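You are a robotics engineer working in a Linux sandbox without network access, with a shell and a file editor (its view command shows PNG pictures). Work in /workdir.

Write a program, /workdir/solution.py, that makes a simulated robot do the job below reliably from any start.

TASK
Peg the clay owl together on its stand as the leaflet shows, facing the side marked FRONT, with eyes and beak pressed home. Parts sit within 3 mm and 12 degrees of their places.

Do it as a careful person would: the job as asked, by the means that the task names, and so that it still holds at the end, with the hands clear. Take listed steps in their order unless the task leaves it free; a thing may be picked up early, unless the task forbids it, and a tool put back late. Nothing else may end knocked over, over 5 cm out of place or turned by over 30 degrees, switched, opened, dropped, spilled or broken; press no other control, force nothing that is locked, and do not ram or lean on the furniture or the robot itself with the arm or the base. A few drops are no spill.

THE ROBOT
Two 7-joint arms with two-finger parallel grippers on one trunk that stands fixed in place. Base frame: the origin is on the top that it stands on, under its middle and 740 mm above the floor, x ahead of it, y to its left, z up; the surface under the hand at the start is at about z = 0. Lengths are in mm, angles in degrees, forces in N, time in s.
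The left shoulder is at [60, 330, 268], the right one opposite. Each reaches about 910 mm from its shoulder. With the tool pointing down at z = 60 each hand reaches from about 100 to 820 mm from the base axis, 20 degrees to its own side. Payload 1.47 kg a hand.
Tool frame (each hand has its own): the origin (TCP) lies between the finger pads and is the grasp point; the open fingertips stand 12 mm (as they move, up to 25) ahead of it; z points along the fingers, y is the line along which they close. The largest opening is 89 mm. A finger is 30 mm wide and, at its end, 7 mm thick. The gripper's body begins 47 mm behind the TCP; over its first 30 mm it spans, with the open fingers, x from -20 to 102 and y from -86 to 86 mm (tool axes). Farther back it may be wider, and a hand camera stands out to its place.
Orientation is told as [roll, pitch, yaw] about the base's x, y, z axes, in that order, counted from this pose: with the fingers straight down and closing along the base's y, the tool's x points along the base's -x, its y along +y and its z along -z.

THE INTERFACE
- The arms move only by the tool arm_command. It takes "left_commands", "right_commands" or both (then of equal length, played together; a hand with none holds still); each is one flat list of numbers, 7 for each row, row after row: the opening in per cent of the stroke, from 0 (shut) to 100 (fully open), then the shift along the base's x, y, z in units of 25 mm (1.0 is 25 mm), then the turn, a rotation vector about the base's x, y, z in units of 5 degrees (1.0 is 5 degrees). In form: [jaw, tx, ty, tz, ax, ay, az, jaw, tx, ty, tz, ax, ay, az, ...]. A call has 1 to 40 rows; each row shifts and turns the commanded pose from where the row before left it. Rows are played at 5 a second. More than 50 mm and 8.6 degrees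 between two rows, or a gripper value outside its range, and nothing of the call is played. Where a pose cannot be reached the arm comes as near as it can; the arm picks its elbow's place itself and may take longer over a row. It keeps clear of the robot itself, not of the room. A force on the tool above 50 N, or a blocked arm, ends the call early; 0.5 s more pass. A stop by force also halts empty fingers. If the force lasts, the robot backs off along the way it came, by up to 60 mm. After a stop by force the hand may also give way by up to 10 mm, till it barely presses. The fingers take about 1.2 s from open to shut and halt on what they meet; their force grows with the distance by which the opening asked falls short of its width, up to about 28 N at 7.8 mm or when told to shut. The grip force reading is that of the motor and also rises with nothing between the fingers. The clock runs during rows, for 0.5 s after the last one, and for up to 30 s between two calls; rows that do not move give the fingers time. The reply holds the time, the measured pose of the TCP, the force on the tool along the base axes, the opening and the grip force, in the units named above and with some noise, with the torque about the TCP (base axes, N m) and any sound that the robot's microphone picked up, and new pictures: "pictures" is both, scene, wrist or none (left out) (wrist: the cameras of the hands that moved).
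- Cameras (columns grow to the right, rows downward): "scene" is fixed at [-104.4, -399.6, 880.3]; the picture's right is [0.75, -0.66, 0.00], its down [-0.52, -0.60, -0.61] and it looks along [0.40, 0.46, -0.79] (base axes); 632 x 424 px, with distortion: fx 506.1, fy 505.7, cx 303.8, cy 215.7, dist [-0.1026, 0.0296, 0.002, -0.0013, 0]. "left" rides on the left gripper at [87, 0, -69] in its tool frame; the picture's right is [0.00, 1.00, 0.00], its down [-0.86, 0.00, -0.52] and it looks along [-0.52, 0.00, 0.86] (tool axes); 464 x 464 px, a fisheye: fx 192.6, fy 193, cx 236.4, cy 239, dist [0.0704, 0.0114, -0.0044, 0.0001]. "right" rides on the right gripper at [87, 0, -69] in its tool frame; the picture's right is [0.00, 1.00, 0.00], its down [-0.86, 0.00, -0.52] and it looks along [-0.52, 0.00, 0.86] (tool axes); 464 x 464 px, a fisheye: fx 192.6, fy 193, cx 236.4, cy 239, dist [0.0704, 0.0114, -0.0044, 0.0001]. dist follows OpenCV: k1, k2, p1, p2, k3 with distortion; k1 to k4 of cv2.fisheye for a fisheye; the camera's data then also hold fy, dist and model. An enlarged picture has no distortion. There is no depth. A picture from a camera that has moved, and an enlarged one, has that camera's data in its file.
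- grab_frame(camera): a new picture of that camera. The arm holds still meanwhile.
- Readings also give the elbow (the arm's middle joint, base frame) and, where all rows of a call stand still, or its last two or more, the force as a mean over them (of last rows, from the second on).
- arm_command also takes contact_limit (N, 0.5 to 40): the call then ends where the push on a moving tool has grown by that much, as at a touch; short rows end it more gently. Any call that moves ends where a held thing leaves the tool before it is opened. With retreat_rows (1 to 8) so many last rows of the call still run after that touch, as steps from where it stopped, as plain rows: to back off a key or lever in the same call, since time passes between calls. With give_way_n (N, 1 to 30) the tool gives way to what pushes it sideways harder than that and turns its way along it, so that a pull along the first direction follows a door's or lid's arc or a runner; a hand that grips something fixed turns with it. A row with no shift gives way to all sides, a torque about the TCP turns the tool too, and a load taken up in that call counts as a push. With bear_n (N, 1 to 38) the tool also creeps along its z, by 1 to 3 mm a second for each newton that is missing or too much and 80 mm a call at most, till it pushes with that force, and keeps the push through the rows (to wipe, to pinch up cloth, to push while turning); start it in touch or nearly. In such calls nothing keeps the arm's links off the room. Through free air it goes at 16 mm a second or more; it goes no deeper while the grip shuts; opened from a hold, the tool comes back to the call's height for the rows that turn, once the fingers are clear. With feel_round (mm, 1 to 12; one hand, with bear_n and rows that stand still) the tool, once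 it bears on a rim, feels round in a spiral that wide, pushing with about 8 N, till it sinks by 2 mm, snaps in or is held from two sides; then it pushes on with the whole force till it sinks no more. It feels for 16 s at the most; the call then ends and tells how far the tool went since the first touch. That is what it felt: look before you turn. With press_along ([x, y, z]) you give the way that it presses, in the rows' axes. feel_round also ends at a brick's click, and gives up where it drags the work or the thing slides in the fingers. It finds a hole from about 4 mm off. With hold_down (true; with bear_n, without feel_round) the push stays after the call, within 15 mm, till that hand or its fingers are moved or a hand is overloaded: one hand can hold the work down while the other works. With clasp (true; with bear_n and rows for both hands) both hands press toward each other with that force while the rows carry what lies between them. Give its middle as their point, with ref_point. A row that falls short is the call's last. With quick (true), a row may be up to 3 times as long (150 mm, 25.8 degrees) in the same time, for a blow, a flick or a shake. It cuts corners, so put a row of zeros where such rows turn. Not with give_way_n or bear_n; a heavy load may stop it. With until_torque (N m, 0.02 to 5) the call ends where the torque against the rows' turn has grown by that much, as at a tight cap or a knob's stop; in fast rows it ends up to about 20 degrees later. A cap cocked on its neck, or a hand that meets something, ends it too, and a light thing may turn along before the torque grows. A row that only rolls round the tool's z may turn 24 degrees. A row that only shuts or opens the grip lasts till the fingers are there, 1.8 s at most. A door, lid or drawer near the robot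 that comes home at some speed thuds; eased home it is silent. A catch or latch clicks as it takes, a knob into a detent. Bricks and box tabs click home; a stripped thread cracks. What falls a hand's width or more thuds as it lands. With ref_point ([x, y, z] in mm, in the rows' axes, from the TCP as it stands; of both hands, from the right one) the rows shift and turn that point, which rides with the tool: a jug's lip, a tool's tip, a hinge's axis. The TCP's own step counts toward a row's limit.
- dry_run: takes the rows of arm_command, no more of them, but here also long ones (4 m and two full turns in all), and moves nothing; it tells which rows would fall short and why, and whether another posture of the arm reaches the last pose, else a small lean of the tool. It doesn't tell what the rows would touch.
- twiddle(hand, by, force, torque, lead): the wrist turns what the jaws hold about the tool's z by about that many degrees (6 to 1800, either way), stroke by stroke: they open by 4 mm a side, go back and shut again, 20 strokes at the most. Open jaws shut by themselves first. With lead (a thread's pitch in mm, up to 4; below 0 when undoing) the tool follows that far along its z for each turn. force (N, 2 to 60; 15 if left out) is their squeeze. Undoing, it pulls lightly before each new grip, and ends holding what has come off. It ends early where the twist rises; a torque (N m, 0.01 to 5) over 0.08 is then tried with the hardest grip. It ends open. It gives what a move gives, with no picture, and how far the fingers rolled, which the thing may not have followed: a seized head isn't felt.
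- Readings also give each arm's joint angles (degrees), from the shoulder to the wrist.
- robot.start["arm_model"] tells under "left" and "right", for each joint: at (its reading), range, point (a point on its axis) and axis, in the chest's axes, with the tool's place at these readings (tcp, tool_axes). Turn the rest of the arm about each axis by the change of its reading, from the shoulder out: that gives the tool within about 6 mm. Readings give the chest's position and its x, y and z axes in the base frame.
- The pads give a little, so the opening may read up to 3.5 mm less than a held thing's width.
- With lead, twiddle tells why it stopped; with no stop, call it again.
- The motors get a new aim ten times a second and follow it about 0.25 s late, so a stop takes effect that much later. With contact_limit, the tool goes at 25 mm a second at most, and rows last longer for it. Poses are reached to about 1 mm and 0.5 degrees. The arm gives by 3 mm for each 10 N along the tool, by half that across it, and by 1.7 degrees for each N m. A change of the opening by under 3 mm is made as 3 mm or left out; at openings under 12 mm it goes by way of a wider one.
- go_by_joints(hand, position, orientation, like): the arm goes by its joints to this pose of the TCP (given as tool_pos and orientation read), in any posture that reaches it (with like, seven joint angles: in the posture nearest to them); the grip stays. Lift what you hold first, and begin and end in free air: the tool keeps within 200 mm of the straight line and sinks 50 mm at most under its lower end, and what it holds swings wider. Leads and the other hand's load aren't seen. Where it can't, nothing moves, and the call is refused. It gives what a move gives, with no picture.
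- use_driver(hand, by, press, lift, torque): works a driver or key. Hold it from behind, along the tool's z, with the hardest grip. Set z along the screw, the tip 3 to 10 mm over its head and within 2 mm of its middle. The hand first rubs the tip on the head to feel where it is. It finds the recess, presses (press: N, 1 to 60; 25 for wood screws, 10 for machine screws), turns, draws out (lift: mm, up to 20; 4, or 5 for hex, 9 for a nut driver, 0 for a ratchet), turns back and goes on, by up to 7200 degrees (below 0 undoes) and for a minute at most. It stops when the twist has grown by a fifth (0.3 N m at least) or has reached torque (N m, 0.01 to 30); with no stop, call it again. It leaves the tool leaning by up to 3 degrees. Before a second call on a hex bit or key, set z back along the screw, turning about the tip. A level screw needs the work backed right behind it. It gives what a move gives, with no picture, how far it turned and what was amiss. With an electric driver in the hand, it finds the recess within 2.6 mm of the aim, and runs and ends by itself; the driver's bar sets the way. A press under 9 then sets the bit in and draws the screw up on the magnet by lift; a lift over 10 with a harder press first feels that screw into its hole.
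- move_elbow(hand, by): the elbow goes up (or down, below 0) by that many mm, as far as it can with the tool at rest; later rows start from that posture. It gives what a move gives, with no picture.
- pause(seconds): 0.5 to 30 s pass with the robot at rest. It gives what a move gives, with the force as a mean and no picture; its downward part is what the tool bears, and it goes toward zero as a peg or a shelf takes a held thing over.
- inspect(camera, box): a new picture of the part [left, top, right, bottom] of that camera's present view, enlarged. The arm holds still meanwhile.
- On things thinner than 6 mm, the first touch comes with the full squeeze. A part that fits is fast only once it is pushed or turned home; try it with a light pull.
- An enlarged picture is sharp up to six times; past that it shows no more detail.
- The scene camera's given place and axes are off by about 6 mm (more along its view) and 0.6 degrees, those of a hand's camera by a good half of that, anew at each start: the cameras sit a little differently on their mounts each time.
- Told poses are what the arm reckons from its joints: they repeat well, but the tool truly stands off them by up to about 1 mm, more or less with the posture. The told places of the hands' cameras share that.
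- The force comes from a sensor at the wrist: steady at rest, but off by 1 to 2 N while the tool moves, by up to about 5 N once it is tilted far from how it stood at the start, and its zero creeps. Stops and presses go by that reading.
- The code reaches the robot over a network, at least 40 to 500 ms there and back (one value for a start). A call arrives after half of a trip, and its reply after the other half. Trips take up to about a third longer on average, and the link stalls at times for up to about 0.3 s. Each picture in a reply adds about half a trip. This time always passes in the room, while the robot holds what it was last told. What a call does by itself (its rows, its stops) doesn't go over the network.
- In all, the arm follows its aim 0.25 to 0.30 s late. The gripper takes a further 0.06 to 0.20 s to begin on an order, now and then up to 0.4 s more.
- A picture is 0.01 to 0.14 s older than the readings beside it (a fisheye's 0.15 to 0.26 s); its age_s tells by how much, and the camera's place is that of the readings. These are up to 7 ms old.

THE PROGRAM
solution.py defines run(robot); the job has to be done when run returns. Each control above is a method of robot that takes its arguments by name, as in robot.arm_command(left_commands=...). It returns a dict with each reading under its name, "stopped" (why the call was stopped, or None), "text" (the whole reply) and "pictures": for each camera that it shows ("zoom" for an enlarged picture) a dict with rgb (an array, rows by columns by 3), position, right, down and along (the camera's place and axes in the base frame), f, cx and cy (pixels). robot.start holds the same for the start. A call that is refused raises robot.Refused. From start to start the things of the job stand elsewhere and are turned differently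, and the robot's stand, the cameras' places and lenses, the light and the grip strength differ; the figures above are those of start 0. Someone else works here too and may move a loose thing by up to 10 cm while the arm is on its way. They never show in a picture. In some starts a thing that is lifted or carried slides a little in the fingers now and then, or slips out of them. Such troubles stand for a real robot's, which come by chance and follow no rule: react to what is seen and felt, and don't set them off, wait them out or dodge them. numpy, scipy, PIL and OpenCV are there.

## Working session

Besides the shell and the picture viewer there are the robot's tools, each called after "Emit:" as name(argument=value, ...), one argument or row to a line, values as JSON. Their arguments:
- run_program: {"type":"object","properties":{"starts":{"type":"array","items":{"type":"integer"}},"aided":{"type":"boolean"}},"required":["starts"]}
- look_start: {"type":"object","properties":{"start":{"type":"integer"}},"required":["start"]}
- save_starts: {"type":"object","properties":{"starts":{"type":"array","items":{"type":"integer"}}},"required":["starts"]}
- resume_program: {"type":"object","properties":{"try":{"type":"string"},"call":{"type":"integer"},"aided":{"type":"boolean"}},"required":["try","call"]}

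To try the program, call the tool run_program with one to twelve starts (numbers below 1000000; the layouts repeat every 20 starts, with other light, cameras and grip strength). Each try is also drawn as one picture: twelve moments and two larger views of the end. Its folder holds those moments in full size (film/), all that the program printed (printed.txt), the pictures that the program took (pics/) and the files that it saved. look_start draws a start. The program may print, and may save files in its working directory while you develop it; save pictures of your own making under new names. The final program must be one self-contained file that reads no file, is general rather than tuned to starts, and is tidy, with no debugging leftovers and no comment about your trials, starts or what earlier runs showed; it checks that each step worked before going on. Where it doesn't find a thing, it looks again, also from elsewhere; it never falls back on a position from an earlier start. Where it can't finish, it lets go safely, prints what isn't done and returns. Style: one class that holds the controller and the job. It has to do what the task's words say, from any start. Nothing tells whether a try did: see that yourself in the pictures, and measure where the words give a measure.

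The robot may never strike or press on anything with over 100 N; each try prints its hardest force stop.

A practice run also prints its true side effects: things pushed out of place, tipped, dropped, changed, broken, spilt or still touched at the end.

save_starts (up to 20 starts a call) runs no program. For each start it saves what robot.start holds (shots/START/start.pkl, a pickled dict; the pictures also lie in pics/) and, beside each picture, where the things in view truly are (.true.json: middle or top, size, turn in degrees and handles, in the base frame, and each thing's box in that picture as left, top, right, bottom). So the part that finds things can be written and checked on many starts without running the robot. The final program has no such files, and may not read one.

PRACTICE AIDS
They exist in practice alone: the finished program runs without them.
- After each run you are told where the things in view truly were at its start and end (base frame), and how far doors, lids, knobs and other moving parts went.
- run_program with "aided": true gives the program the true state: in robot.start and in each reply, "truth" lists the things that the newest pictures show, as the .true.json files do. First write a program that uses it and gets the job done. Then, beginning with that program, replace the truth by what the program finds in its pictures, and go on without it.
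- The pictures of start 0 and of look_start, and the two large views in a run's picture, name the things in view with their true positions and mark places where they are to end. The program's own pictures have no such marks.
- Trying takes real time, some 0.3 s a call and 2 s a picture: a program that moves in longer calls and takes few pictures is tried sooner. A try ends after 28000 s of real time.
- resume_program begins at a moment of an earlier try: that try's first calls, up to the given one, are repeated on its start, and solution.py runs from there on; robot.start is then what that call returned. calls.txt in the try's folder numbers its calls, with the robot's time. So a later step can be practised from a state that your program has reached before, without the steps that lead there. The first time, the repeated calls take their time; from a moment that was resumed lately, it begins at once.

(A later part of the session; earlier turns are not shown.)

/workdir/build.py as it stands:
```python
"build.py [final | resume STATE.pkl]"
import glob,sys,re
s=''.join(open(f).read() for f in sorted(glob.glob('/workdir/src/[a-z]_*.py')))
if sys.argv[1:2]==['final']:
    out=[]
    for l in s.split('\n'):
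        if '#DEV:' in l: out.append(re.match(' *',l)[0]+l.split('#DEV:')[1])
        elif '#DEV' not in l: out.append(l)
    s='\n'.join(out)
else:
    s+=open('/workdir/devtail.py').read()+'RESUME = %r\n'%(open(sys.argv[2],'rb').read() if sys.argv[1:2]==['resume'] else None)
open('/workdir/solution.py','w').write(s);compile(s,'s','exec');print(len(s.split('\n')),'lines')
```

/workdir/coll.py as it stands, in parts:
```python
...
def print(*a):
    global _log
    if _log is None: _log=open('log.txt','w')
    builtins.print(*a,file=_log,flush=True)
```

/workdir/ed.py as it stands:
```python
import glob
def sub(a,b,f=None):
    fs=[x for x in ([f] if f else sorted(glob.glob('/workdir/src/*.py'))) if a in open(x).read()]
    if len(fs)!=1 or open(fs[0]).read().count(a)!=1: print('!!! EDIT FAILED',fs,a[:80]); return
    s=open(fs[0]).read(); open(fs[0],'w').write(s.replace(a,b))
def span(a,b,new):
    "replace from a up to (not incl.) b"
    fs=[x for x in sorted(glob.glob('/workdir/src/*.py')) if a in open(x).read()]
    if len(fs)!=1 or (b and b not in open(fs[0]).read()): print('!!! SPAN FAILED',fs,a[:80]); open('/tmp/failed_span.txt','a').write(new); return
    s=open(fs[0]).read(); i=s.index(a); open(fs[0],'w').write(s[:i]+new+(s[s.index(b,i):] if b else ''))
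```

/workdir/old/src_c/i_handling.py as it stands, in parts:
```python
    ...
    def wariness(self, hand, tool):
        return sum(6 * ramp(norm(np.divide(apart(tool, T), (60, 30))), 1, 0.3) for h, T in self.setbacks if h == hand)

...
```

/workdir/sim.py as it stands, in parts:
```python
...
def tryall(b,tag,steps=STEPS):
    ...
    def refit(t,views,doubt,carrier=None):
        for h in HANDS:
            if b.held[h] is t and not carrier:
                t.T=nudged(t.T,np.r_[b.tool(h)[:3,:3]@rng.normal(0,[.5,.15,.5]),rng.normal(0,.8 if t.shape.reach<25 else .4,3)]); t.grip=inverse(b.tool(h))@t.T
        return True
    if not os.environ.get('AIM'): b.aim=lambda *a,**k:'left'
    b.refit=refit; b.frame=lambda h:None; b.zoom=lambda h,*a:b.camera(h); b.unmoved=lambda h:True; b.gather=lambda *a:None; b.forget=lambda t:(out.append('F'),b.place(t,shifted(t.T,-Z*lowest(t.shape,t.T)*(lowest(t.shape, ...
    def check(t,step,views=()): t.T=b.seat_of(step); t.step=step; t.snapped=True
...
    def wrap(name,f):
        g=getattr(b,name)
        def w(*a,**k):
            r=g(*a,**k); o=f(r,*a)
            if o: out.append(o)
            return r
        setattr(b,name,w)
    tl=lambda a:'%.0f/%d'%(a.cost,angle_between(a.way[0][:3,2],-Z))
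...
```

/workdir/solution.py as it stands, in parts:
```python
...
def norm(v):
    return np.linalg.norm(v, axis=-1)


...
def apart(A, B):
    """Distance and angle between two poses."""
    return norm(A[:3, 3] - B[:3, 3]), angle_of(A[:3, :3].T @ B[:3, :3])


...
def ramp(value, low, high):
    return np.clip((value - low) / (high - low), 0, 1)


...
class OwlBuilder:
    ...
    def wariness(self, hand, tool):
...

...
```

```bash
cd /workdir; sed -n 255,295p src/i_handling.py; sed -n 330,560p src/h_builder.py
```

```text
    def offer(self, hand, way):
        """Holds the part out, low and beside the stand, where the other hand can follow a way given in this tool's axes."""
        self.map_obstacles()
        other, facing = OTHER[hand], turn_onto(Z - way[0][:3, 2], SIDE[hand] * Y)
        turns = Rotation.from_euler("yxz", self.random.uniform(-1, 1, (500, 3)) * (180, 25, 45), degrees=True).as_matrix()
        places = self.random.uniform((200, -220, 110), (480, 220, 330), (500, 3))
        poses = np.array([pose(place, R @ facing) for place, R in zip(places, turns)])
        costs = places[:, 2] / 60 + 4 * ramp(norm((places - self.named("stand").T[:3, 3])[:, :2]), 160, 80)
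        for whose, T in ((hand, np.eye(4)), (other, way[0]), (other, way[2])):
            joints, which = postures(whose, poses @ T, 18, 18, 40)
            if not len(joints):
                return False
            ease = np.bincount(which, np.exp(-self.strain(whose, joints, other=UPRIGHT)), len(poses))
            poses, costs = poses[ease > 0], costs[ease > 0] - np.log(ease[ease > 0])
        best = np.argsort(costs)[:12]
        self.make_way(other, None)
        return bool(self.go_to_any({hand: (poses[best], costs[best])}))

    def pass_over(self, hand, grasp, access):
        """Passes the held part to the other hand, which takes it with the given grasp."""
        thing, other = self.held[hand], OTHER[hand]
        self.set_jaws(other, access.opening)
        if not self.offer(hand, thing.grip @ access.way) or not self.holds(hand):
            return
        self.meeting, way = True, thing.T @ access.way
        if self.approach(other, way):
            if (self.holds(hand) and self.refit(thing, [self.close_up(h, thing) for h in HANDS], (1.5, 6))
                    and parting(thing.shape, new_grasp(access.way[0], grasp.width), self.hold_of(hand))):
                way = thing.T @ access.way
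                self.close_on(other, thing, way[1], way[0])
            self.move(other, way[1], step=5)
            self.move(other, way[2], rest=2)
            if self.holds(other):
                self.refit(thing, [self.close_up(other, thing)], (0.4, 2))
        self.meeting = False

    def let_go(self, hand, access):
        """Opens the jaws and draws the hand back."""
        self.held[hand] = None
        self.set_jaws(hand, access.opening)
        for _ in range(count - len(views)):
            hand = self.aim(point, views, **options)
            if hand:
                views.append(self.zoom(hand, point, size))
        return views

    # ------------------------------------------------------------ learning what is where

    def find_room(self, frames):
        """Finds the walls, the stand, the leaflet and the peg blocks, as far as they are not known."""
        self.edges, (left_wall, right_wall) = table_edges(frames)
        (_, right), (far, left) = self.edges
        spans = (((far - 8, -2000, -50), (2000, 2000, 2000)),
                 ((-2000, left - 5, -50), (2000, 2000, 2000 if left_wall else 60)),
                 ((-2000, -2000, -50), (2000, right + 5, 2000 if right_wall else 60)))
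        self.walls = [box(np.eye(4), *span) for span in spans]
        self.wall_solids = [(np.eye(4), [piece(corners(*span), None) for span in spans])]
        self.find_fixtures(frames)

    def find_fixtures(self, frames):
        for kind in FOOTPRINTS:
            T = None if self.named(kind) else find_fixture(kind, frames, self.standing(), self.edges)
            if T is not None:
                self.things.append(new_thing(kind, T, (8, 8, 0.25, 0.1, 0.1, 4)))

    def fit_fixture(self, thing, views, turns, mounts=None):
        """Fits a large thing closely, trying it turned in so many ways."""
        trials = [new_thing(thing.kind, thing.T @ spin(Z * 360 * k / turns), thing.doubt) for k in range(turns)]
        for trial in trials:
            trial.mounts = mounts and dict(mounts)
            adjust([trial], views, self.standing(thing), (14, 9, 6, 3, 2, 1, 1), trial.mounts)
        best = max(trials, key=lambda trial: trial.agreement)
        LOG("fixture", thing.kind, best.T[:3, 3], [round(t.agreement, 2) for t in trials])  #DEV
        if not mounts: SHOW(thing.kind, views, [best])  #DEV
        if best.agreement > 0.4:
            thing.T, thing.agreement = best.T, best.agreement
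            if mounts:
                mounts.update(best.mounts)

    def finger_view(self, hand):
        """A camera's view of its own fingertips, as if the hand were high above the room."""
        view = self.zoom(hand, apply(self.tool(hand), (15, 0, 5)), 135)
        view.T, view.slack, view.robot = ALOFT @ inverse(self.tool(hand)) @ view.T, (0.15, 0.05), []
        return view

    def calibrate(self):
        """Measures the stand, and by it and the fingers how each camera sits on its hand."""
        stand, views, close = self.named("stand"), [], []
        self.mounts = {hand: np.eye(4) for hand in HANDS}
        for hand in HANDS:
            self.set_jaws(hand, STROKE)
            own = []
            for count, heights in ((2, (60, 85)), (4, (38, 50))):
                own = self.look_round(apply(stand.T, 45 * Z), 200, count, own, hands=[hand], heights=heights, but=stand)
                close.append(self.finger_view(hand))
            views += own
            self.make_way(hand, None)
        self.fit_fixture(stand, views, 4, self.mounts)
        for view in views + close:
            view.T = view.T @ self.mounts[view.hand]
        fingers = Record(shape=FINGER_SIDES, T=ALOFT, doubt=(0.01, 0.01))
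        adjust([stand, fingers], views + close, self.standing(stand), (4, 3, 2, 1, 1), self.mounts)
        SHOW("calib", views + close, [stand, fingers]) if not setattr(fingers, "kind", "stand") else 0; LOG("fingers", fingers.agreement, stand.T[:3, 3])  #DEV
        LOG("mounts", [(m[:3, 3], turn_vector(m[:3, :3])) for m in self.mounts.values()])  #DEV
        return stand.agreement > 0.6

    def overlook(self, spread):
        """Wide views of the whole table from above."""
        frames = []
        (_, right), (far, left) = self.edges
        for hand, y in (("left", min(left - 250, 280)), ("right", max(right + 250, -280))):
            for x in (170, far - 300):
                point = np.array([x, y, 0]) + self.random.uniform(-spread, spread, 3) * [1, 2, 0]
                if self.aim(point, hands=[hand], heights=(80,), distance=380):
                    frames.append(self.frame(hand))
        return frames

    def missing(self):
        kinds = [step.kind for step in STEPS]
        return [kind for kind in SHAPES if sum(t.kind == kind for t in self.things) < kinds.count(kind)]

    def spots(self, frames):
        """Places where wide views show clay that belongs to no known thing, the likeliest first."""
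        spots = []
        for frame in frames:
            for patch in patches(from_above(frame), self.things, 5):
                place = patch.place[:2]
                if (place > np.maximum(self.edges[0] + 15, (-60, -900))).all() and (place < self.edges[1] - 20).all():
                    spot = next((s for s in spots if s.colour == patch.colour
                                 and off_line(patch, s.place) < 12 + 0.4 * np.sqrt(s.area)), None)
                    if spot is None:
                        spots.append(spot := Record(**vars(patch), lines=[], views=[]))
                    spot.lines.append(patch)
                    place = crossing(spot.lines)
                    spot.place = place if 0 < place[2] < 130 else min(spot.lines, key=lambda p: p.way[2]).place
                    spot.area = np.median([p.area for p in spot.lines])
        for spot in spots:
            smear = spot.area < 900 and distance_to(as_solids(self.supports()), spot.place) < 12
            spot.odds = min(spot.area, 300) * min(len(spot.lines), 3) / (1 if spot.colour != "grey" else 20 if smear else 2)
        return sorted(spots, key=lambda spot: -spot.odds)

    def supports(self):
        return [t for t in self.things if t.kind in ("stand", "low block", "tall block")]

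    def new_eye_signs(self, views, z):
        parts = as_solids(t for t in self.things if t.shape.grips)
        return [sign for sign in eye_signs(views, z) if distance_to(parts, sign.place) > 3]

    def guesses_at(self, spot, seen, kinds):
        """Kinds and poses of parts that may lie at a spot, going by the patches seen in each of its views."""
        for sign in self.new_eye_signs(spot.views, spot.place[2]) if "eye" in kinds and spot.area < 1200 else ():
            if norm(sign.place - spot.place) < 35:
                yield from product(["eye"], sign.poses)
        sets = [s for s in product(*[s[:4] for s in seen if s]) if len(s) > 1]
        if sets:
            lines = min(sets, key=lambda s: sum(off_line(p, crossing(s)) + 0.1 * off_line(p, spot.place) for p in s))
            area = max(p.area for p in lines)
            kinds.sort(key=lambda k: abs(np.log(SHAPES[k].area / area))
                       + 3 * np.mean([SHAPES[k].colour != p.colour for p in lines]))
            yield from first_guesses(kinds, spot.views, self.things, crossing(lines), area, self.random)

    def look_at(self, spot, waiting):
        """Adds a view of a spot from a new side; the waiting spots share the look."""
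        hand = self.aim(spot.place + 8 * Z, spot.views)
        for s in [spot] + waiting if hand else ():
            sight = self.camera(hand).T[:3, 3] - s.place
            if s is spot or (len(s.views) < 2 and len(s.lines) > 1 and unit(sight)[2] > 0.7
                             and self.sees(hand, s.place + 15 * Z, as_solids(self.things))
                             and all(angle_between(sight, v.T[:3, 3] - s.place) > 30 for v in s.views)):
                s.views.append(self.zoom(hand, s.place, 50 + np.sqrt(s.area)))

    def examine(self, spot, waiting):
        """Looks closely at a spot, from more sides where it is not clear, and takes in the parts that lie there."""
        for count, enough in ((2, 0.8), (3, 0.7), (5, 0.55)):
            while kinds := [kind for kind in self.missing() if (SHAPES[kind].colour == "grey") == (spot.colour == "grey")]:
                for _ in range(count - len(spot.views)):
                    self.look_at(spot, waiting)
                seen = [[p for p in patches(view, self.things, 1.5, spot.place[2])
                         if (p.colour == "grey") == (spot.colour == "grey") and p.area > 70
                         and off_line(p, spot.place) < 20 + 0.4 * np.sqrt(spot.area)] for view in spot.views]
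                thing = best_fit(self.guesses_at(spot, seen, kinds), spot.views, self.things)
                if thing: LOG("examine", spot.place, spot.colour, round(spot.area), len(spot.views), (thing.kind, round(thing.agreement, 2), middle_of(thing), round(angle_between(thing.T[:3, 2], Z)), lowest(thing.shape, thing.T).round(1))); SHOW("examine", spot.views, [thing])  #DEV
                if thing and thing.agreement > enough:
                    self.take_in(thing, spot.views)
                elif thing and thing.agreement > 0.3 or count == 2 and any(seen):
                    break
                else:
                    return

    def take_in(self, thing, views):
        """Adds a part to the known things; the body's front is told by its dots."""
        height = lowest(thing.shape, thing.T)
        if abs(height) < 2.4:
            thing.T = shifted(thing.T, -Z * height * 0.8)
        if thing.shape.twins == 0:
            thing.T = min((thing.T @ spin(Z * a) for a in range(180)), key=lambda T: abs(T[2, 0]))
        self.things.append(thing)
        for _ in range(4) if thing.kind == "body" else ():
            sides = thing.T, thing.T @ spin(Z * 180)
            front, back = ([c - 1.1 for c in (breast_contrast(T, view) for view in views) if c] for T in sides)
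            LOG("dots", np.round(front, 2), np.round(back, 2))  #DEV
            if max(front + back, default=0) > 0.03:
                thing.T = sides[int(sum(back) > sum(front))]
                break
            views = self.look_round(middle_of(thing), 100, len(views) + 1, views, heights=(40,), but=thing)
        thing.step = next((step for step in STEPS if not self.seated(step) and self.sits(thing, step)), None)

    def gather(self, frames=()):
        """Looks for the parts whose places are not known, from new places each time."""
        for attempt in range(4):
            if not self.missing():
                return
            frames = frames if frames and not attempt else self.overlook(40 * attempt)
            for frame in frames:
                self.unmoved(frame)
            self.find_fixtures(frames)
            spots = []
            for thing in self.supports():
                if not thing.agreement or attempt and "eye" in self.missing():
                    views = self.look_round(middle_of(thing), 2.3 * thing.shape.reach, 2 + attempt, distance=300, but=thing)
                    spots += self.new_eye_signs(views, 30)[:4]
                    if not thing.agreement:
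                        self.fit_fixture(thing, views, 2 // thing.shape.twins)
            spots += self.spots(frames)[:18]
            LOG("spots", [(s.place.round(), s.colour, round(s.area), len(s.lines)) for s in spots])  #DEV
            while spots:
                spot = spots.pop(0)
                if all(norm(middle_of(t) - spot.place) > 0.6 * t.shape.reach for t in self.things if t.shape.grips):
                    self.examine(spot, spots[:12])

    def forget(self, thing):
        LOG("forget", thing.kind)  #DEV
        self.things = [t for t in self.things if t is not thing]

    def unmoved(self, frame):
        """Forgets the loose things that a wide view shows to be gone; tells whether all are still there."""
        gone = []
        for thing in self.standing():
            points = apply(thing.T, thing.shape.core)
            way = points - frame.T[:3, 3]
            shown = (angle_between(way, frame.T[:3, 2]) < 58) & (norm(way) < 25 * thing.shape.reach)
            shown &= ~hidden(frame.T[:3, 3], points, frame.robot + as_solids(t for t in self.things if t is not thing), 3, 25)
            bare = likeness(sample(frame.rgb, project(frame, points)[None])[0], "green") > 0.5
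            if thing.step is None and thing.kind != "stand" and (bare & shown).sum() > 0.35 * len(points):
                gone.append(thing)
        for thing in gone:
            self.forget(thing)
        return not gone

    def get_bearings(self):
        """Learns the room and the cameras' mounts, and finds all parts; tells whether the stand was found."""
        frames = [self.view_of(camera, picture) for camera, picture in self.robot.start["pictures"].items()]
        self.find_room(frames)
        for attempt in range(3):
            if self.named("stand") and self.calibrate():
                frames = self.overlook(0)
                self.forget(self.named("leaflet"))
                self.find_room(frames + [self.view_of("scene", self.robot.start["pictures"]["scene"])])
                self.gather(frames)
                return True
            frames += self.overlook(30 * attempt)
            self.things = []
            self.find_room(frames)
        return False
```

```bash
cd /workdir; cat > e1.py <<'E'
from ed import *
sub("return sum(6 * ramp(norm(np.divide(apart(tool, T), (60, 30))), 1, 0.3) for h, T in self.setbacks if h == hand)",
    "return sum(0.5 + 6 * ramp(norm(np.divide(apart(tool, T), (60, 30))), 1, 0.3) for h, T in self.setbacks if h == hand)")
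E
PYTHONPATH=. python3 e1.py; sed -i 's/^    b.check=check$/    b.check=check; b.push_home=lambda h,t:None/' sim.py; python3 build.py; python3 -c "
import ast,builtins,symtable
src=open('solution.py').read()
st=symtable.symtable(src,'s','exec')
top={s.get_name() for s in st.get_symbols() if s.is_assigned() or s.is_imported() or s.is_namespace()}
def walk(t):
    for s in t.get_symbols():
        if s.is_global() and s.is_referenced() and s.get_name() not in top and not hasattr(builtins,s.get_name()): print('undefined',s.get_name(),t.get_name())
    for c in t.get_children(): walk(c)
walk(st)
"; (AIM=1 timeout 400 python3 sim.py 16); cat src/f_finding.py | sed -n 120,273p
```

```text
2438 lines
16 | foot r1/0 >3/0 (10s) | foot r0/1 F LAY l0/4 >3/0 (29s) | tail l0/2 P >1/0 (9s) | body r0/20 >1/20 (8s) | wing r0/5 >1/70 (6s) | wing l0/25 noaim >1/39 (19s) | head r0/0 >1/0 (5s) | eye l0/30 >1/75 (18s) | eye r0/0 P >2/60 (50s) | beak l0/40 >1/48 (4s) | tuft l1/5 P >1/0 (11s) | tuft r2/5 F LAY l1/5 P >2/0 (31s) calls 337 rows 3034
    maps = [from_above(view) for view in views]
    shown = sum(m.shown.astype(int) for m in maps)
    green, grey = (sum(likeness(m.rgb, c) * m.shown for m in maps) > 0.6 * shown + 0.01 for c in ("green", "grey"))
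    green = cv2.morphologyEx(green.astype(np.uint8), cv2.MORPH_OPEN, np.ones((9, 9), np.uint8))
    (top, bottom), (near, far) = (np.flatnonzero(green.sum(axis) > 50)[[0, -1]] for axis in (1, 0))
    walls = [grey[rows, near:far].sum() >= 0.5 * (shown[rows, near:far] > 0).sum()
             for rows in (slice(max(top - 40, 0), top), slice(bottom, bottom + 40))]
    return np.array([[near, bottom], [far, top]]) * [MAP_STEP, -MAP_STEP] + MAP_CORNER, walls


def find_fixture(kind, views, known, edges):
    """The rough pose of a large thing, from the patch that it makes on the green top; None if there is none."""
    z, middle, size, yaws = FOOTPRINTS[kind]
    maps = [from_above(view, z) for view in views]
    shown = [m.shown & ~covered(m, as_solids(known), 0) for m in maps]
    patch = sum((2 * likeness(m.rgb, SHAPES[kind].colour) - 1) * s for m, s in zip(maps, shown)) / (sum(shown) + 0.1)
    reach = int(norm(size) / 2 / MAP_STEP) + 20
    grid = np.dstack(np.meshgrid(*[np.arange(-reach, reach + 1)] * 2)) * [MAP_STEP, -MAP_STEP]
    (near, bottom), (far, top) = ((edges - MAP_CORNER) / [MAP_STEP, -MAP_STEP]).astype(int)
    found = []
    for yaw in yaws:
        local = grid @ turn(Z * yaw)[:2, :2]
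        out = (np.abs(local - (middle, 0)) - np.array(size) / 2).max(-1)
        inside, around = out < 0, (out > 0) & (out < 25)
        if kind == "leaflet":
            around = around * np.where(local[..., 0] < 0, 1, 3 * (local[..., 0] < size[0]))
        score = cv2.filter2D(np.float32(patch), -1, np.float32(inside / inside.sum() - around / around.sum()))
        _, best, _, place = cv2.minMaxLoc(score[top:bottom, near:far - 30])
        found.append((best, *(np.add(place, (near, top)) * [MAP_STEP, -MAP_STEP] + MAP_CORNER), 0, yaw))
    return level(*max(found)[1:]) if max(found)[0] > 0.7 else None


def blobs(view, mask, z):
    """The connected parts of a mask: each one's line of sight, and its place and area if it is at height z."""
    _, labels, stats, centres = cv2.connectedComponentsWithStats(
        cv2.morphologyEx(mask.astype(np.uint8), cv2.MORPH_OPEN, np.ones((2, 2), np.uint8)))
    for i in np.flatnonzero(stats[1:, 4] >= 8) + 1:
        place = at_height(view, centres[i], z)[0]
        way = place - view.T[:3, 3]
        area = stats[i, 4] * (norm(way) / view.lens.K[0, 0]) ** 2 * (unit(way) @ view.T[:3, 2]) ** 3
        if 15 < area < 12000:
            yield Record(place=place, area=area, eye=view.T[:3, 3], way=unit(way)), labels == i


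def patches(view, known, grown, z=10.0):
    """The patches of clay colour in a view that none of the known things explains."""
    rgb = cv2.GaussianBlur(view.rgb, (0, 0), 0.8)
    shown = ~covered(view, view.robot, 5) if view.shown is None else view.shown
    red, blue, _ = tints(rgb)
    out = []
    for name, colours in (("red", ("brown", "orange")), ("grey", ("grey",))):
        alike = as_solids(t for t in known if t.shape.colour in colours or t.kind == "leaflet")
        mask = (likeness(rgb, name) > 0.6) & shown & ~covered(view, alike, grown)
        if name == "grey":
            mask &= (red > -0.06) & (blue > -0.09)
        for patch, inside in blobs(view, mask, z):
            if patch.area > 45:
                patch.colour = name if name == "grey" else "orange" if np.median((red + blue)[inside]) < -0.12 else "brown"
                out.append(patch)
    return out


def specks(view, colour, z):
    """The small dark or wooden spots in a view that have pale clay all round them."""
    rgb, scale = cv2.GaussianBlur(view.rgb, (0, 0), 1.0), view.lens.K[0, 0] / 250
    light, pale = rgb[..., 1], likeness(rgb, "grey")
    wide, outer, inner = (np.ones((int(size * scale) + 2,) * 2, np.uint8) for size in (16, 4, 2))
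    mask = light < 0.45 * cv2.morphologyEx(light, cv2.MORPH_CLOSE, wide) if colour == "dark" else likeness(rgb, colour) > 0.7
    mask = cv2.morphologyEx(np.uint8(mask), cv2.MORPH_CLOSE, outer) & ~covered(view, view.robot, 3)
    return [speck for speck, inside in blobs(view, mask, z) if speck.area < 130
            and pale[cv2.dilate(np.uint8(inside), outer) > cv2.dilate(np.uint8(inside), inner)].mean() > 0.7]


def eye_signs(views, z):
    """Places where two views agree on what may be an eye's pupil or its pin, with the poses that the eye may then have."""
    signs = []
    for colour, least, height, tilts in (("dark", 36, 10.5, (0, 53, 90)), ("wood", 15, -6, (180, 90))):
        turns = [turn(Z * yaw) @ turn(X * tilt) for tilt in tilts for yaw in range(0, 360 if tilt % 180 else 1, 24)]
        for first, second in combinations([specks(view, colour, z) for view in views], 2):
            for pair in product(first, second):
                place = crossing(pair)
                if (off_line(pair[0], place) < 1.5 and max(s.area for s in pair) > least and pair[0].way @ pair[1].way < 0.97
                        and abs(place[2] - z) < 40 and all(norm(place - sign.place) > 4 for sign in signs)):
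                    signs.append(Record(place=place, poses=[pose(place - height * R[:, 2], R) for R in turns],
                                        colour="grey", area=350, lines=pair, views=[]))
    return signs


def crossing(lines):
    """The point nearest to the lines of sight of some patches."""
    across = [np.eye(3) - np.outer(p.way, p.way) for p in lines]
    return np.linalg.solve(sum(across) + 1e-3 * np.eye(3),
                           sum(M @ p.eye for M, p in zip(across, lines)) + 1e-3 * lines[0].place)


def off_line(patch, point):
    return norm(np.cross(point - patch.eye, patch.way))


def resting(shape):
    """Attitudes in which a shape is likely to lie."""
    tilts = [turn(X * tilt) for tilt in shape.rests]
    return np.array([turn(Z * yaw) @ R for R in tilts for yaw in range(0, 360, 10)])


def distance_to(solids, points):
    return np.min([np.full(np.shape(points)[:-1], 1e3)]
                  + [piece_distance(p, apply(inverse(T), points)) for T, pieces in solids for p in pieces], 0)


def buried(thing, known):
    """Whether a thing would stick in the table, or deep in the known things."""
    return (lowest(thing.shape, thing.T) < -2.5
            or np.median(distance_to(as_solids(known), apply(thing.T, thing.shape.core))) < 0)


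def best_fit(guesses, views, known):
    """Of some guesses, each a kind of part and its pose, the one that fits the views best."""
    best = None
    for kind, T in guesses:
        thing = new_thing(kind, T)
        adjust([thing], views, known, (2.5, 1.5, 1.0))
        if thing.agreement > 0.3:
            adjust([thing], views, known, (1.0, 1.0, 0.6, 0.4))
        if thing.seen > 45 and (best is None or thing.agreement > best.agreement) and not buried(thing, known):
            best = thing
            if best.agreement > 0.88:
                break
    return best


def first_guesses(kinds, views, known, middle, area, random, like=None):
    """Kinds of parts and poses that roughly match what the views show about a point; they may be known to be like a pose."""
    maps = {}
    for kind in kinds:
        shape = SHAPES[kind]
        if shape.colour not in maps:
            maps[shape.colour] = [edge_map(view, shape.colour, as_solids(known)) for view in views]
        attitudes = np.concatenate([resting(shape)] * 4 + [ATTITUDES])
        if like is not None:
            attitudes = Rotation.from_rotvec(random.normal(0, 0.45, (500, 3))).as_matrix() @ like[:3, :3]
        spread = max(1.0, np.sqrt(area) - shape.reach) / 2
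        middles = middle + random.normal(0, 1, (len(attitudes), 3)) * [spread, spread, 1]
        for _, T in likely_poses(shape, views, maps[shape.colour], middles, attitudes):
            yield kind, T


def breast_contrast(T, view):
    """How much paler the places of the body's dots are than the clay between them; None if they face away."""
    if unit(view.T[:3, 3] - apply(T, BREAST_DOTS[4])) @ -T[:3, 0] < 0.35:
        return None
    gaps = BREAST_DOTS[[1, 2, 4, 6, 7]]
    dots, clay = (sample(view.rgb, project(view, apply(T, p))[None])[0, :, 1] for p in (gaps, gaps + (0.8, 0, -6)))
    return np.median(dots / clay)
```

Emit:
run_program(
  starts=[6,14,15,16,17,18,19],
  aided=true,
)

```text
start 6: the program ran to its end; ended at 1513 s after 667 calls; force stops 0; side effects: none; picture: runs/018_start6/film.png
truly, at the start (base frame, mm): owl body middle [229.0, 139.0, 33.0], turned -178.0 degrees; owl head middle [264.0, 231.0, 20.0], turned -81.0 degrees; ear tuft middle [479.0, 35.0, 6.0], turned 59.0 degrees; owl foot middle [311.0, 174.0, 8.0], turned 110.0 degrees; owl wing middle [418.0, 416.0, 6.0], turned -114.0 degrees; ear tuft middle [509.0, -254.0, 6.0], turned -50.0 degrees; owl foot middle [203.0, -127.0, 8.0], turned 124.0 degrees; owl wing middle [284.0, 374.0, 6.0], turned -139.0 degrees; owl tail middle [200.0, -27.0, 6.0], turned 125.0 degrees; owl eye middle [325.0, -228.0, 21.0], turned -95.0 degrees; owl eye middle [428.0, -341.0, 11.0], turned 148.0 degrees; owl beak middle [372.0, -232.0, 26.0], turned -95.0 degrees; tall peg block middle [423.0, 250.0, 27.0], turned -90.0 degrees; low peg block middle [349.0, -205.0, 11.0], turned -95.0 degrees; owl leaflet middle [615.0, -1.0, 133.0], turned -89.0 degrees
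truly, at the end (base frame, mm): owl body middle [360.0, 50.0, 69.0], turned -90.0 degrees; owl head middle [363.0, 50.0, 122.0], turned -90.0 degrees; ear tuft middle [361.0, 36.0, 146.0], turned 90.0 degrees; owl foot middle [323.0, 33.0, 37.0], turned -70.0 degrees; owl wing middle [360.0, 73.0, 73.0], turned 90.0 degrees; ear tuft middle [361.0, 63.0, 146.0], turned 90.0 degrees; owl foot middle [323.0, 67.0, 37.0], turned -110.0 degrees; owl wing middle [361.0, 26.0, 73.0], turned -90.0 degrees; owl tail middle [394.0, 50.0, 46.0], turned -89.0 degrees; owl eye middle [342.0, 38.0, 126.0], turned 90.0 degrees; owl eye middle [342.0, 61.0, 126.0], turned 90.0 degrees; owl beak middle [338.0, 50.0, 111.0], turned -90.0 degrees; tall peg block middle [423.0, 250.0, 27.0], turned -90.0 degrees; low peg block middle [348.0, -205.0, 11.0], turned -95.0 degrees; owl leaflet middle [615.0, -1.0, 133.0], turned -89.0 degrees
The owl is pegged together.

start 14: the program ran to its end; ended at 1639 s after 622 calls; force stops 0; side effects: none; picture: runs/018_start14/film.png
truly, at the start (base frame, mm): owl body middle [163.0, 187.0, 33.0], turned 109.0 degrees; owl head middle [282.0, 424.0, 20.0], turned -117.0 degrees; ear tuft middle [216.0, 57.0, 6.0], turned 57.0 degrees; owl foot middle [381.0, -141.0, 8.0], turned -66.0 degrees; owl wing middle [373.0, 19.0, 20.0], turned -120.0 degrees; ear tuft middle [424.0, 6.0, 6.0], turned -28.0 degrees; owl foot middle [125.0, 35.0, 12.0], turned -57.0 degrees; owl wing middle [367.0, 422.0, 6.0], turned -118.0 degrees; owl tail middle [334.0, -347.0, 6.0], turned 70.0 degrees; owl eye middle [184.0, -120.0, 21.0], turned -58.0 degrees; owl eye middle [224.0, -283.0, 11.0], turned -79.0 degrees; owl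 beak middle [223.0, -94.0, 26.0], turned -58.0 degrees; low peg block middle [189.0, -87.0, 11.0], turned -58.0 degrees; owl leaflet middle [578.0, 114.0, 133.0], turned -89.0 degrees; tall peg block middle [373.0, 300.0, 27.0], turned -90.0 degrees
truly, at the end (base frame, mm): owl body middle [310.0, 100.0, 69.0], turned -90.0 degrees; owl head middle [313.0, 100.0, 122.0], turned -90.0 degrees; ear tuft middle [310.0, 87.0, 146.0], turned -90.0 degrees; owl foot middle [273.0, 117.0, 37.0], turned -110.0 degrees; owl wing middle [310.0, 123.0, 73.0], turned 90.0 degrees; ear tuft middle [310.0, 114.0, 146.0], turned 90.0 degrees; owl foot middle [273.0, 83.0, 37.0], turned -70.0 degrees; owl wing middle [310.0, 76.0, 73.0], turned -90.0 degrees; owl tail middle [344.0, 100.0, 46.0], turned 90.0 degrees; owl eye middle [292.0, 88.0, 126.0], turned -90.0 degrees; owl eye middle [292.0, 112.0, 126.0], turned -90.0 degrees; owl beak middle [287.0, 100.0, 111.0], turned -90.0 degrees; tall peg block middle [373.0, 300.0, 27.0], turned -90.0 degrees; owl leaflet middle [578.0, 114.0, 133.0], turned -89.0 degrees
The owl is pegged together.

start 15: the program ran to its end; ended at 1385 s after 642 calls; force stops 0; side effects: none; picture: runs/018_start15/film.png
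truly, at the start (base frame, mm): owl body middle [215.0, 118.0, 33.0], turned -31.0 degrees; owl head middle [220.0, 224.0, 20.0], turned -86.0 degrees; ear tuft middle [443.0, 166.0, 6.0], turned -112.0 degrees; owl foot middle [154.0, -49.0, 8.0], turned 46.0 degrees; owl wing middle [469.0, 47.0, 14.0], turned -145.0 degrees; ear tuft middle [472.0, -147.0, 6.0], turned -31.0 degrees; owl foot middle [417.0, -79.0, 8.0], turned 127.0 degrees; owl wing middle [229.0, 24.0, 6.0], turned -102.0 degrees; owl tail middle [181.0, -189.0, 6.0], turned 59.0 degrees; owl eye middle [324.0, -244.0, 21.0], turned -91.0 degrees; owl eye middle [323.0, -294.0, 21.0], turned -91.0 degrees; owl beak middle [371.0, -245.0, 26.0], turned -91.0 degrees; owl leaflet middle [626.0, 105.0, 133.0], turned -93.0 degrees; tall peg block middle [423.0, 250.0, 27.0], turned -90.0 degrees; low peg block middle [346.0, -219.0, 11.0], turned -91.0 degrees
truly, at the end (base frame, mm): owl body middle [360.0, 50.0, 69.0], turned -90.0 degrees; owl head middle [363.0, 50.0, 122.0], turned -90.0 degrees; ear tuft middle [360.0, 37.0, 146.0], turned -90.0 degrees; owl foot middle [322.0, 67.0, 37.0], turned -110.0 degrees; owl wing middle [360.0, 26.0, 73.0], turned -90.0 degrees; ear tuft middle [361.0, 63.0, 146.0], turned -90.0 degrees; owl foot middle [322.0, 33.0, 37.0], turned -70.0 degrees; owl wing middle [359.0, 74.0, 73.0], turned 90.0 degrees; owl tail middle [394.0, 50.0, 46.0], turned 91.0 degrees; owl eye middle [342.0, 38.0, 126.0], turned 90.0 degrees; owl eye middle [342.0, 62.0, 126.0], turned 90.0 degrees; owl beak middle [338.0, 50.0, 111.0], turned -90.0 degrees; tall peg block middle [423.0, 250.0, 27.0], turned -90.0 degrees; owl leaflet middle [626.0, 105.0, 133.0],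 turned -93.0 degrees
The owl is pegged together.

start 16: the program ran to its end; ended at 3868 s after 1541 calls; force stops 0; side effects: none; picture: runs/018_start16/film.png
truly, at the start (base frame, mm): owl body middle [173.0, 83.0, 33.0], turned -6.0 degrees; owl head middle [259.0, 184.0, 20.0], turned -96.0 degrees; ear tuft middle [502.0, -327.0, 6.0], turned 137.0 degrees; owl foot middle [439.0, -365.0, 24.0], turned 27.0 degrees; owl wing middle [178.0, -36.0, 6.0], turned 44.0 degrees; ear tuft middle [175.0, -85.0, 6.0], turned 70.0 degrees; owl foot middle [495.0, -63.0, 8.0], turned 66.0 degrees; owl wing middle [327.0, 270.0, 6.0], turned 157.0 degrees; owl tail middle [124.0, -201.0, 6.0], turned -44.0 degrees; owl eye middle [394.0, -332.0, 21.0], turned -63.0 degrees; owl eye middle [439.0, -441.0, 11.0], turned 94.0 degrees; owl beak middle [435.0, -310.0, 26.0], turned -63.0 degrees; low peg block middle [402.0, -299.0, 11.0], turned -63.0 degrees; tall peg block middle [423.0, 150.0, 27.0], turned -90.0 degrees; owl leaflet middle [627.0, -119.0, 133.0], turned -90.0 degrees
truly, at the end (base frame, mm): owl body middle [172.0, 84.0, 33.0], turned -7.0 degrees; owl head middle [259.0, 184.0, 20.0], turned -96.0 degrees; ear tuft middle [504.0, -231.0, 6.0], turned -25.0 degrees; owl foot middle [307.0, -11.0, 73.0], turned -43.0 degrees; owl wing middle [178.0, -36.0, 6.0], turned 44.0 degrees; ear tuft middle [175.0, -85.0, 6.0], turned 70.0 degrees; owl wing middle [327.0, 270.0, 6.0], turned 157.0 degrees; owl tail middle [124.0, -201.0, 6.0], turned -44.0 degrees; owl eye middle [322.0, 40.0, 53.0], turned -53.0 degrees; owl eye middle [439.0, -441.0, 11.0], turned 94.0 degrees; owl beak middle [369.0, 248.0, 7.0],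 turned -26.0 degrees; tall peg block middle [418.0, 196.0, 27.0], turned -88.0 degrees; owl leaflet middle [654.0, -117.0, 133.0], turned -90.0 degrees
Not done: foot, tail, body, wing, wing, head, eye, eye, beak, tuft, tuft

start 17: the program ran to its end; ended at 4012 s after 1529 calls; force stops 0; side effects: none; picture: runs/018_start17/film.png
truly, at the start (base frame, mm): owl body middle [190.0, 217.0, 33.0], turned 18.0 degrees; owl head middle [231.0, 341.0, 20.0], turned -95.0 degrees; ear tuft middle [156.0, 134.0, 6.0], turned 59.0 degrees; owl foot middle [316.0, -106.0, 12.0], turned -138.0 degrees; owl wing middle [74.0, 127.0, 6.0], turned -44.0 degrees; ear tuft middle [109.0, -175.0, 6.0], turned 71.0 degrees; owl foot middle [383.0, -138.0, 8.0], turned -86.0 degrees; owl wing middle [102.0, 189.0, 6.0], turned -177.0 degrees; owl tail middle [305.0, -205.0, 6.0], turned -125.0 degrees; owl eye middle [200.0, -209.0, 21.0], turned -85.0 degrees; owl eye middle [205.0, -259.0, 21.0], turned -85.0 degrees; owl beak middle [247.0, -205.0, 26.0], turned -85.0 degrees; owl leaflet middle [483.0, 133.0, 133.0], turned -91.0 degrees; tall peg block middle [323.0, 250.0, 27.0], turned -90.0 degrees; low peg block middle [220.0, -182.0, 11.0], turned -85.0 degrees
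truly, at the end (base frame, mm): owl body middle [260.0, 50.0, 69.0], turned -90.0 degrees; owl head middle [263.0, 50.0, 122.0], turned -86.0 degrees; ear tuft middle [156.0, 134.0, 6.0], turned 59.0 degrees; owl foot middle [223.0, 33.0, 37.0], turned -70.0 degrees; owl wing middle [260.0, 26.0, 73.0], turned -92.0 degrees; ear tuft middle [109.0, -175.0, 6.0], turned 71.0 degrees; owl foot middle [223.0, 67.0, 37.0], turned -110.0 degrees; owl wing middle [260.0, 74.0, 73.0], turned 90.0 degrees; owl tail middle [294.0, 50.0, 46.0], turned -90.0 degrees; owl eye middle [241.0, 61.0, 126.0], turned -86.0 degrees; owl eye middle [243.0, 37.0, 126.0], turned -86.0 degrees; owl beak middle [450.0, -329.0, 7.0], turned -48.0 degrees; tall peg block middle [323.0, 250.0, 27.0], turned -90.0 degrees; owl leaflet middle [483.0, 133.0, 133.0], turned -91.0 degrees; low peg block middle [220.0, -182.0, 11.0], turned -85.0 degrees
Not done: beak, tuft, tuft

start 18: the program ran to its end; ended at 1446 s after 631 calls; force stops 0; side effects: none; picture: runs/018_start18/film.png
truly, at the start (base frame, mm): owl body middle [80.0, 96.0, 33.0], turned 83.0 degrees; owl head middle [252.0, 245.0, 20.0], turned -96.0 degrees; ear tuft middle [252.0, 41.0, 6.0], turned -158.0 degrees; owl foot middle [498.0, 82.0, 8.0], turned 43.0 degrees; owl wing middle [236.0, 93.0, 6.0], turned 176.0 degrees; ear tuft middle [228.0, -309.0, 6.0], turned 109.0 degrees; owl foot middle [241.0, -387.0, 8.0], turned -47.0 degrees; owl wing middle [317.0, 220.0, 6.0], turned 31.0 degrees; owl tail middle [414.0, -314.0, 6.0], turned 147.0 degrees; owl eye middle [287.0, -200.0, 21.0], turned -58.0 degrees; owl eye middle [314.0, -242.0, 21.0], turned -58.0 degrees; owl beak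 middle [327.0, -175.0, 26.0], turned -58.0 degrees; low peg block middle [293.0, -167.0, 11.0], turned -58.0 degrees; owl leaflet middle [629.0, 50.0, 133.0], turned -90.0 degrees; tall peg block middle [423.0, 250.0, 27.0], turned -90.0 degrees
truly, at the end (base frame, mm): owl body middle [360.0, 50.0, 69.0], turned -90.0 degrees; owl head middle [363.0, 50.0, 122.0], turned -90.0 degrees; ear tuft middle [361.0, 36.0, 146.0], turned 90.0 degrees; owl foot middle [322.0, 67.0, 37.0], turned -110.0 degrees; owl wing middle [359.0, 73.0, 73.0], turned 90.0 degrees; ear tuft middle [360.0, 63.0, 146.0], turned 90.0 degrees; owl foot middle [323.0, 33.0, 37.0], turned -70.0 degrees; owl wing middle [359.0, 26.0, 73.0], turned -92.0 degrees; owl tail middle [394.0, 50.0, 46.0], turned -90.0 degrees; owl eye middle [342.0, 38.0, 126.0], turned -90.0 degrees; owl eye middle [342.0, 61.0, 126.0], turned -90.0 degrees; tall peg block middle [423.0, 250.0, 27.0], turned -90.0 degrees; low peg block middle [292.0, -167.0, 11.0], turned -58.0 degrees
The owl is pegged together.

start 19: the program ran to its end; ended at 1597 s after 685 calls; force stops 0; side effects: none; picture: runs/018_start19/film.png
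truly, at the start (base frame, mm): owl body middle [157.0, -47.0, 33.0], turned 72.0 degrees; owl head middle [168.0, 120.0, 20.0], turned -109.0 degrees; ear tuft middle [427.0, -255.0, 6.0], turned -146.0 degrees; owl foot middle [362.0, -176.0, 8.0], turned 37.0 degrees; owl wing middle [124.0, 55.0, 6.0], turned -41.0 degrees; ear tuft middle [319.0, -438.0, 6.0], turned -10.0 degrees; owl foot middle [54.0, -201.0, 8.0], turned 92.0 degrees; owl wing middle [223.0, 76.0, 6.0], turned -24.0 degrees; owl tail middle [62.0, -102.0, 6.0], turned -139.0 degrees; owl eye middle [226.0, -286.0, 21.0], turned -93.0 degrees; owl eye middle [227.0, -449.0, 11.0], turned 87.0 degrees; owl beak middle [273.0, -289.0, 26.0], turned -93.0 degrees; low peg block middle [249.0, -262.0, 11.0], turned -93.0 degrees; owl leaflet middle [550.0, 4.0, 133.0], turned -87.0 degrees; tall peg block middle [373.0, 150.0, 27.0], turned -90.0 degrees
truly, at the end (base frame, mm): owl body middle [310.0, -50.0, 69.0], turned -88.0 degrees; owl head middle [313.0, -50.0, 122.0], turned -89.0 degrees; ear tuft middle [311.0, -64.0, 146.0], turned -89.0 degrees; owl foot middle [273.0, -34.0, 37.0], turned -110.0 degrees; owl wing middle [311.0, -73.0, 73.0], turned -88.0 degrees; ear tuft middle [310.0, -37.0, 146.0], turned 92.0 degrees; owl foot middle [273.0, -67.0, 37.0], turned -70.0 degrees; owl wing middle [309.0, -26.0, 73.0], turned 92.0 degrees; owl tail middle [344.0, -50.0, 46.0], turned 89.0 degrees; owl eye middle [292.0, -62.0, 126.0], turned -89.0 degrees; owl eye middle [292.0, -39.0, 126.0], turned -89.0 degrees; owl beak middle [288.0, -50.0, 111.0], turned -89.0 degrees; low peg block middle [250.0, -262.0, 11.0], turned -93.0 degrees; tall peg block middle [373.0, 150.0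, 27.0], turned -90.0 degrees; folded yellow shirt middle [228.0, 815.0, 31.0], turned -89.0 degrees
The owl is pegged together.
```

```bash
cd /workdir; python3 sm.py 018.16 | cut -c1-900 | head -40; grep -c . runs/018_start16/log.txt; head -70 runs/018_start16/log.txt | cut -c1-230
```

```text
== 018_start16 
 c91 0 foot: R-direct5 fit0.31@c102 d0 STOP@c104[and): the held thing left the tool; the commanded pose ] LOST@c109 forget-foot forget-tuft R-direct12 fit0.49@c141 d6 STOP@c142[and): the held thing left the tool; the commanded pose ] LOST@c146 forget-foot R-direct16 d3 STOP@c184[hand): the held thing left the tool; the commanded pose] LOST@c188 forget-foot forget-low forget-beak forget-tuft L-direct7 nr fit0.48@c241 d4 STOP@c242[nd): the held thing left the tool; the commanded pose i] LOST@c246 forget-foot L-direct12 d5 STOP@c346[nd): the held thing left the tool; the commanded pose i] LOST@c350 forget-foot R-direct16 fit0.58@c391 d12 d18 d25 STOP@c406[and): the held thing left the tool; the commanded pose ] LOST@c406 forget-foot L-direct16 forget-foot L-direct18 forget-foot L-direct18 fit0.63@c556 fit0.19@c561 d8 STOP@c562[nd): the held thing left the tool; the commanded pose i] LOST@c5
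 c837 0 foot: R-direct4 fit0.31@c847 d2 STOP@c848[and): the held thing left the tool; the commanded pose ] LOST@c852 forget-foot L-direct5 nr STOP@c916[nd): the held thing left the tool; the commanded pose i] LOST@c916 forget-foot forget-foot L-direct10 d8 STOP@c948[nd): the held thing left the tool; the commanded pose i] LOST@c952 forget-foot R-direct9 fit0.56@c988 d4 STOP@c989[and): the held thing left the tool; the commanded pose ] LOST@c993 forget-foot L-lay21 d- lay@c1091 forget-foot L-direct11 d5 o o p1 S0.0 
 c1178 1 foot: L-direct6 fit0.37@c1189 d3 STOP@c1191[and): the held thing left the tool; the commanded pose ] LOST@c1195 forget-foot forget-low R-direct5 fit0.27@c1232 d4 STOP@c1233[and): the held thing left the tool; the commanded pose ] LOST@c1237 forget-foot L-direct10 fit0.62@c1306 d6 STOP@c1308[nd): the held thing left the tool; the commanded pose i] LOST@c1312 forget-foot forget-low forget-tall R-direct12 fit0.49@c1378 d8 STOP@c1379[and): the held thing left the tool; the commanded pose ] LOST@c1384 forget-foot forget-low 
 c1465 1 foot:
355
  43 c22 fixture stand [359.78 -49.76  -0.06] [0.91, 0.58, 0.58, 0.58]
  44 c22 fingers 0.45721925133689845 [359.87 -49.87  -0.49]
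  44 c22 mounts [(array([0.06, 2.85, 3.56]), array([ 0.2 , -0.06,  0.26])), (array([-0.96,  0.93,  2.59]), array([ 0.22, -0.15,  0.02]))]
  53 c30 forget leaflet
  62 c34 fixture low block [ 400.87 -299.03   -0.07] [0.79]
  69 c38 fixture tall block [421.98 149.92  -0.12] [0.93, 0.22]
  69 c38 spots [(array([ 395., -332.,   29.]), 'grey', 350, 2), (array([179., -41.,  16.]), 'brown', 1011, 3), (array([ 121., -208.,    7.]), 'brown', 391, 3), (array([333., 267.,  14.]), 'brown', 960, 2), (array([497., -65.,  15.
  78 c43 examine [ 394.56 -331.8    28.93] grey 350 2 ('eye', 0.89, array([ 393.83, -331.99,   20.57]), 1, 9.5)
  90 c51 examine [178.73 -41.05  15.58] brown 1011 2 ('wing', 0.97, array([177.3 , -35.84,   6.  ]), 65, -0.3)
  99 c55 examine [ 121.2  -207.59    7.34] brown 391 2 ('tail', 0.98, array([ 124.23, -200.94,    6.2 ]), 92, 0.1)
 106 c60 examine [332.8  266.71  13.61] brown 960 2 ('wing', 0.94, array([326.98, 270.29,   5.16]), 66, -0.9)
 113 c64 examine [496.68 -65.43  14.93] orange 256 2 ('foot', 0.98, array([495.33, -62.72,   8.13]), 39, -0.4)
 117 c66 examine [258.33 181.87  27.57] grey 2118 2 ('head', 0.99, array([258.53, 184.11,  20.27]), 0, 0.2)
 123 c70 examine [172.67  82.44  38.43] grey 2501 2 ('body', 0.99, array([172.79,  83.26,  32.87]), 0, 0.0)
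 124 c70 dots [0.38] []
 131 c75 examine [ 438.47 -373.29   10.  ] orange 514 2 ('foot', 0.95, array([ 439.09, -365.19,   23.11]), 1, 10.6)
 138 c79 examine [ 438.68 -439.47   10.49] grey 203 2 ('eye', 0.98, array([ 439.03, -440.83,   10.26]), 179, -1.0)
 144 c83 examine [178.54 -87.34   5.76] brown 91 2 ('tuft', 0.97, array([174.39, -84.77,   6.46]), 95, 0.4)
 152 c87 examine [ 434.51 -315.23   10.  ] brown 146 2 ('beak', 0.98, array([ 435.21, -309.98,   24.74]), 1, 9.3)
 160 c91 examine [ 504.39 -324.12   10.  ] brown 98 2 ('tuft', 0.82, array([ 502.27, -327.03,    5.71]), 95, -0.3)
 160 c91 ==== STEP 0 foot clock 240.3
 169 c91 PLAN foot right direct 5.3 [ 439.09 -365.19   23.11] tilts [1.0, 0.0] origin [-0.    0.   26.99] 20
 177 c97   refit foot 1 [(0.98, 140)] [0.14 0.76 0.11] 0.047230723997454295
 179 c98   down [ 0.04 -0.81  0.  ] [-0.2, 0.5, 0.1]
 180 c99   width 19.8 [-0.1, 0.2, 0.2] 27.7
 185 c102   sought 0.31 0.53
 185 c102   refit foot 1 [(0.31, 129)] [-0.16 -0.52 -0.49] 2.937057169965131
 185 c102   deliver right (0.5, array([-0.04,  0.03, -1.  ])) None
 194 c104 SOUND heard 'thud'
 194 c104 STOP stopped in row 5 (right hand): the held thing left the tool; the commanded pose is now the
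 203 c109 LOST foot 0.0
 203 c109 forget foot
 217 c120 forget tuft
 217 c120 spots [(array([ 446., -355.,   10.]), 'orange', 510, 1), (array([ 463., -287.,   10.]), 'brown', 124, 1), (array([ -41., -364.,   10.]), 'grey', 152, 1), (array([ 427., -297.,   10.]), 'brown', 66, 1), (array([ 441., -28
 226 c124 examine [ 446.26 -355.38   10.  ] orange 510 2 ('foot', 0.93, array([ 447.49, -349.79,   23.47]), 0, 11.0)
 233 c128 examine [ 463.   -286.91   10.  ] brown 124 2 ('tuft', 0.68, array([ 458.36, -283.46,    5.35]), 95, -0.8)
 238 c130 examine [ 463.   -286.91   10.  ] brown 124 3 ('tuft', 0.9, array([ 458.05, -283.6 ,    5.5 ]), 95, -0.5)
 247 c130 PLAN foot right direct 11.7 [ 447.49 -349.79   23.47] tilts [0.0, 0.0] origin [ 5.   -0.   25.99] 20
 259 c136   refit foot 1 [(0.98, 131)] [-0.09 -0.27  0.05] 0.08551815439088564
 261 c137   down [-0.05 -0.05 -0.33] [-0.5, 0.5, 0.0]
 262 c138   width 20.1 [-0.1, 0.7, 0.2] 27.6
 268 c141   refit foot 1 [(0.49, 118)] [-0.2   1.25 -0.85] 3.1730613538209784
 268 c141   deliver right (5.8, array([ 0.05, -0.02, -1.  ])) None
 272 c142 SOUND heard 'thud'
 272 c142 STOP stopped in row 4 (right hand): the held thing left the tool; the commanded pose is now the
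 278 c146 LOST foot 0.0
 278 c146 forget foot
 291 c157 spots [(array([ 450., -332.,   23.]), 'orange', 344, 2), (array([ 510., -230.,    1.]), 'brown', 92, 2), (array([ 430., -277.,   10.]), 'brown', 149, 1), (array([ 459., -278.,   20.]), 'grey', 68, 2), (array([ 433., -275
 305 c171 examine [ 449.82 -331.86   23.14] orange 344 2 ('foot', 0.92, array([ 443.79, -323.78,   22.67]), 0, 10.1)
 310 c171 PLAN foot right direct 16.3 [ 443.79 -323.78   22.67] tilts [40.0, 40.0] origin [-13.71   0.    25.83] 18
 322 c177   refit foot 1 [(0.95, 113)] [-0.37  0.29  0.03] 0.2262863746215868
 324 c178   down [0.39 0.04 0.08] [-0.4, 0.4, -0.6]
 326 c179   width 17.9 [-0.2, 0.5, -0.3] 27.9
 332 c182   refit foot 1 [(0.83, 103)] [-0.16 -0.99  0.16] 1.051920622632924
 332 c182   deliver right (3.1, array([ 0.61, -0.21, -0.77])) None
 349 c184 STOP stopped in row 11 (right hand): the held thing left the tool; the commanded pose is now th
 353 c188 LOST foot 0.0
 353 c188 forget foot
 366 c199 forget low block
 366 c199 forget beak
 366 c199 forget tuft
 376 c203 fixture low block [380.24  48.03   0.01] [0.38]
 376 c203 spots [(array([393., -50.,  37.]), 'grey', 350, 2), (array([302.,  42.,  43.]), 'orange', 550, 2), (array([311.,  77.,  10.]), 'brown', 433, 1), (array([370., 241.,   5.]), 'orange', 111, 2), (array([ 511., -229.,    1.]
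 385 c211 examine [302.29  41.51  42.61] orange 550 2 ('foot', 0.68, array([301.6 ,  44.45,  41.64]), 22, 29.1)
 393 c214 examine [302.29  41.51  42.61] orange 550 3 ('foot', 0.69, array([301.57,  44.81,  41.4 ]), 22, 28.9)
 404 c218 examine [302.29  41.51  42.61] orange 550 5 ('foot', 0.67, array([301.76,  44.91,  41.36]), 22, 28.8)
 416 c224 examine [370.24 241.18   4.78] orange 111 2 ('beak', 0.98, array([368.8 , 248.13,   6.9 ]), 94, 0.1)
 424 c228 examine [ 511.11 -229.4     1.1 ] brown 96 2 ('tuft', 0.93, array([ 504.25, -230.96,    5.3 ]), 95, -0.8)
 436 c228 PLAN foot left direct 6.9 [301.76  44.91  41.36] tilts [22.0, 0.0] origin [ 5.    0.   24.99] 20
 444 c229 no route left 195 45
```

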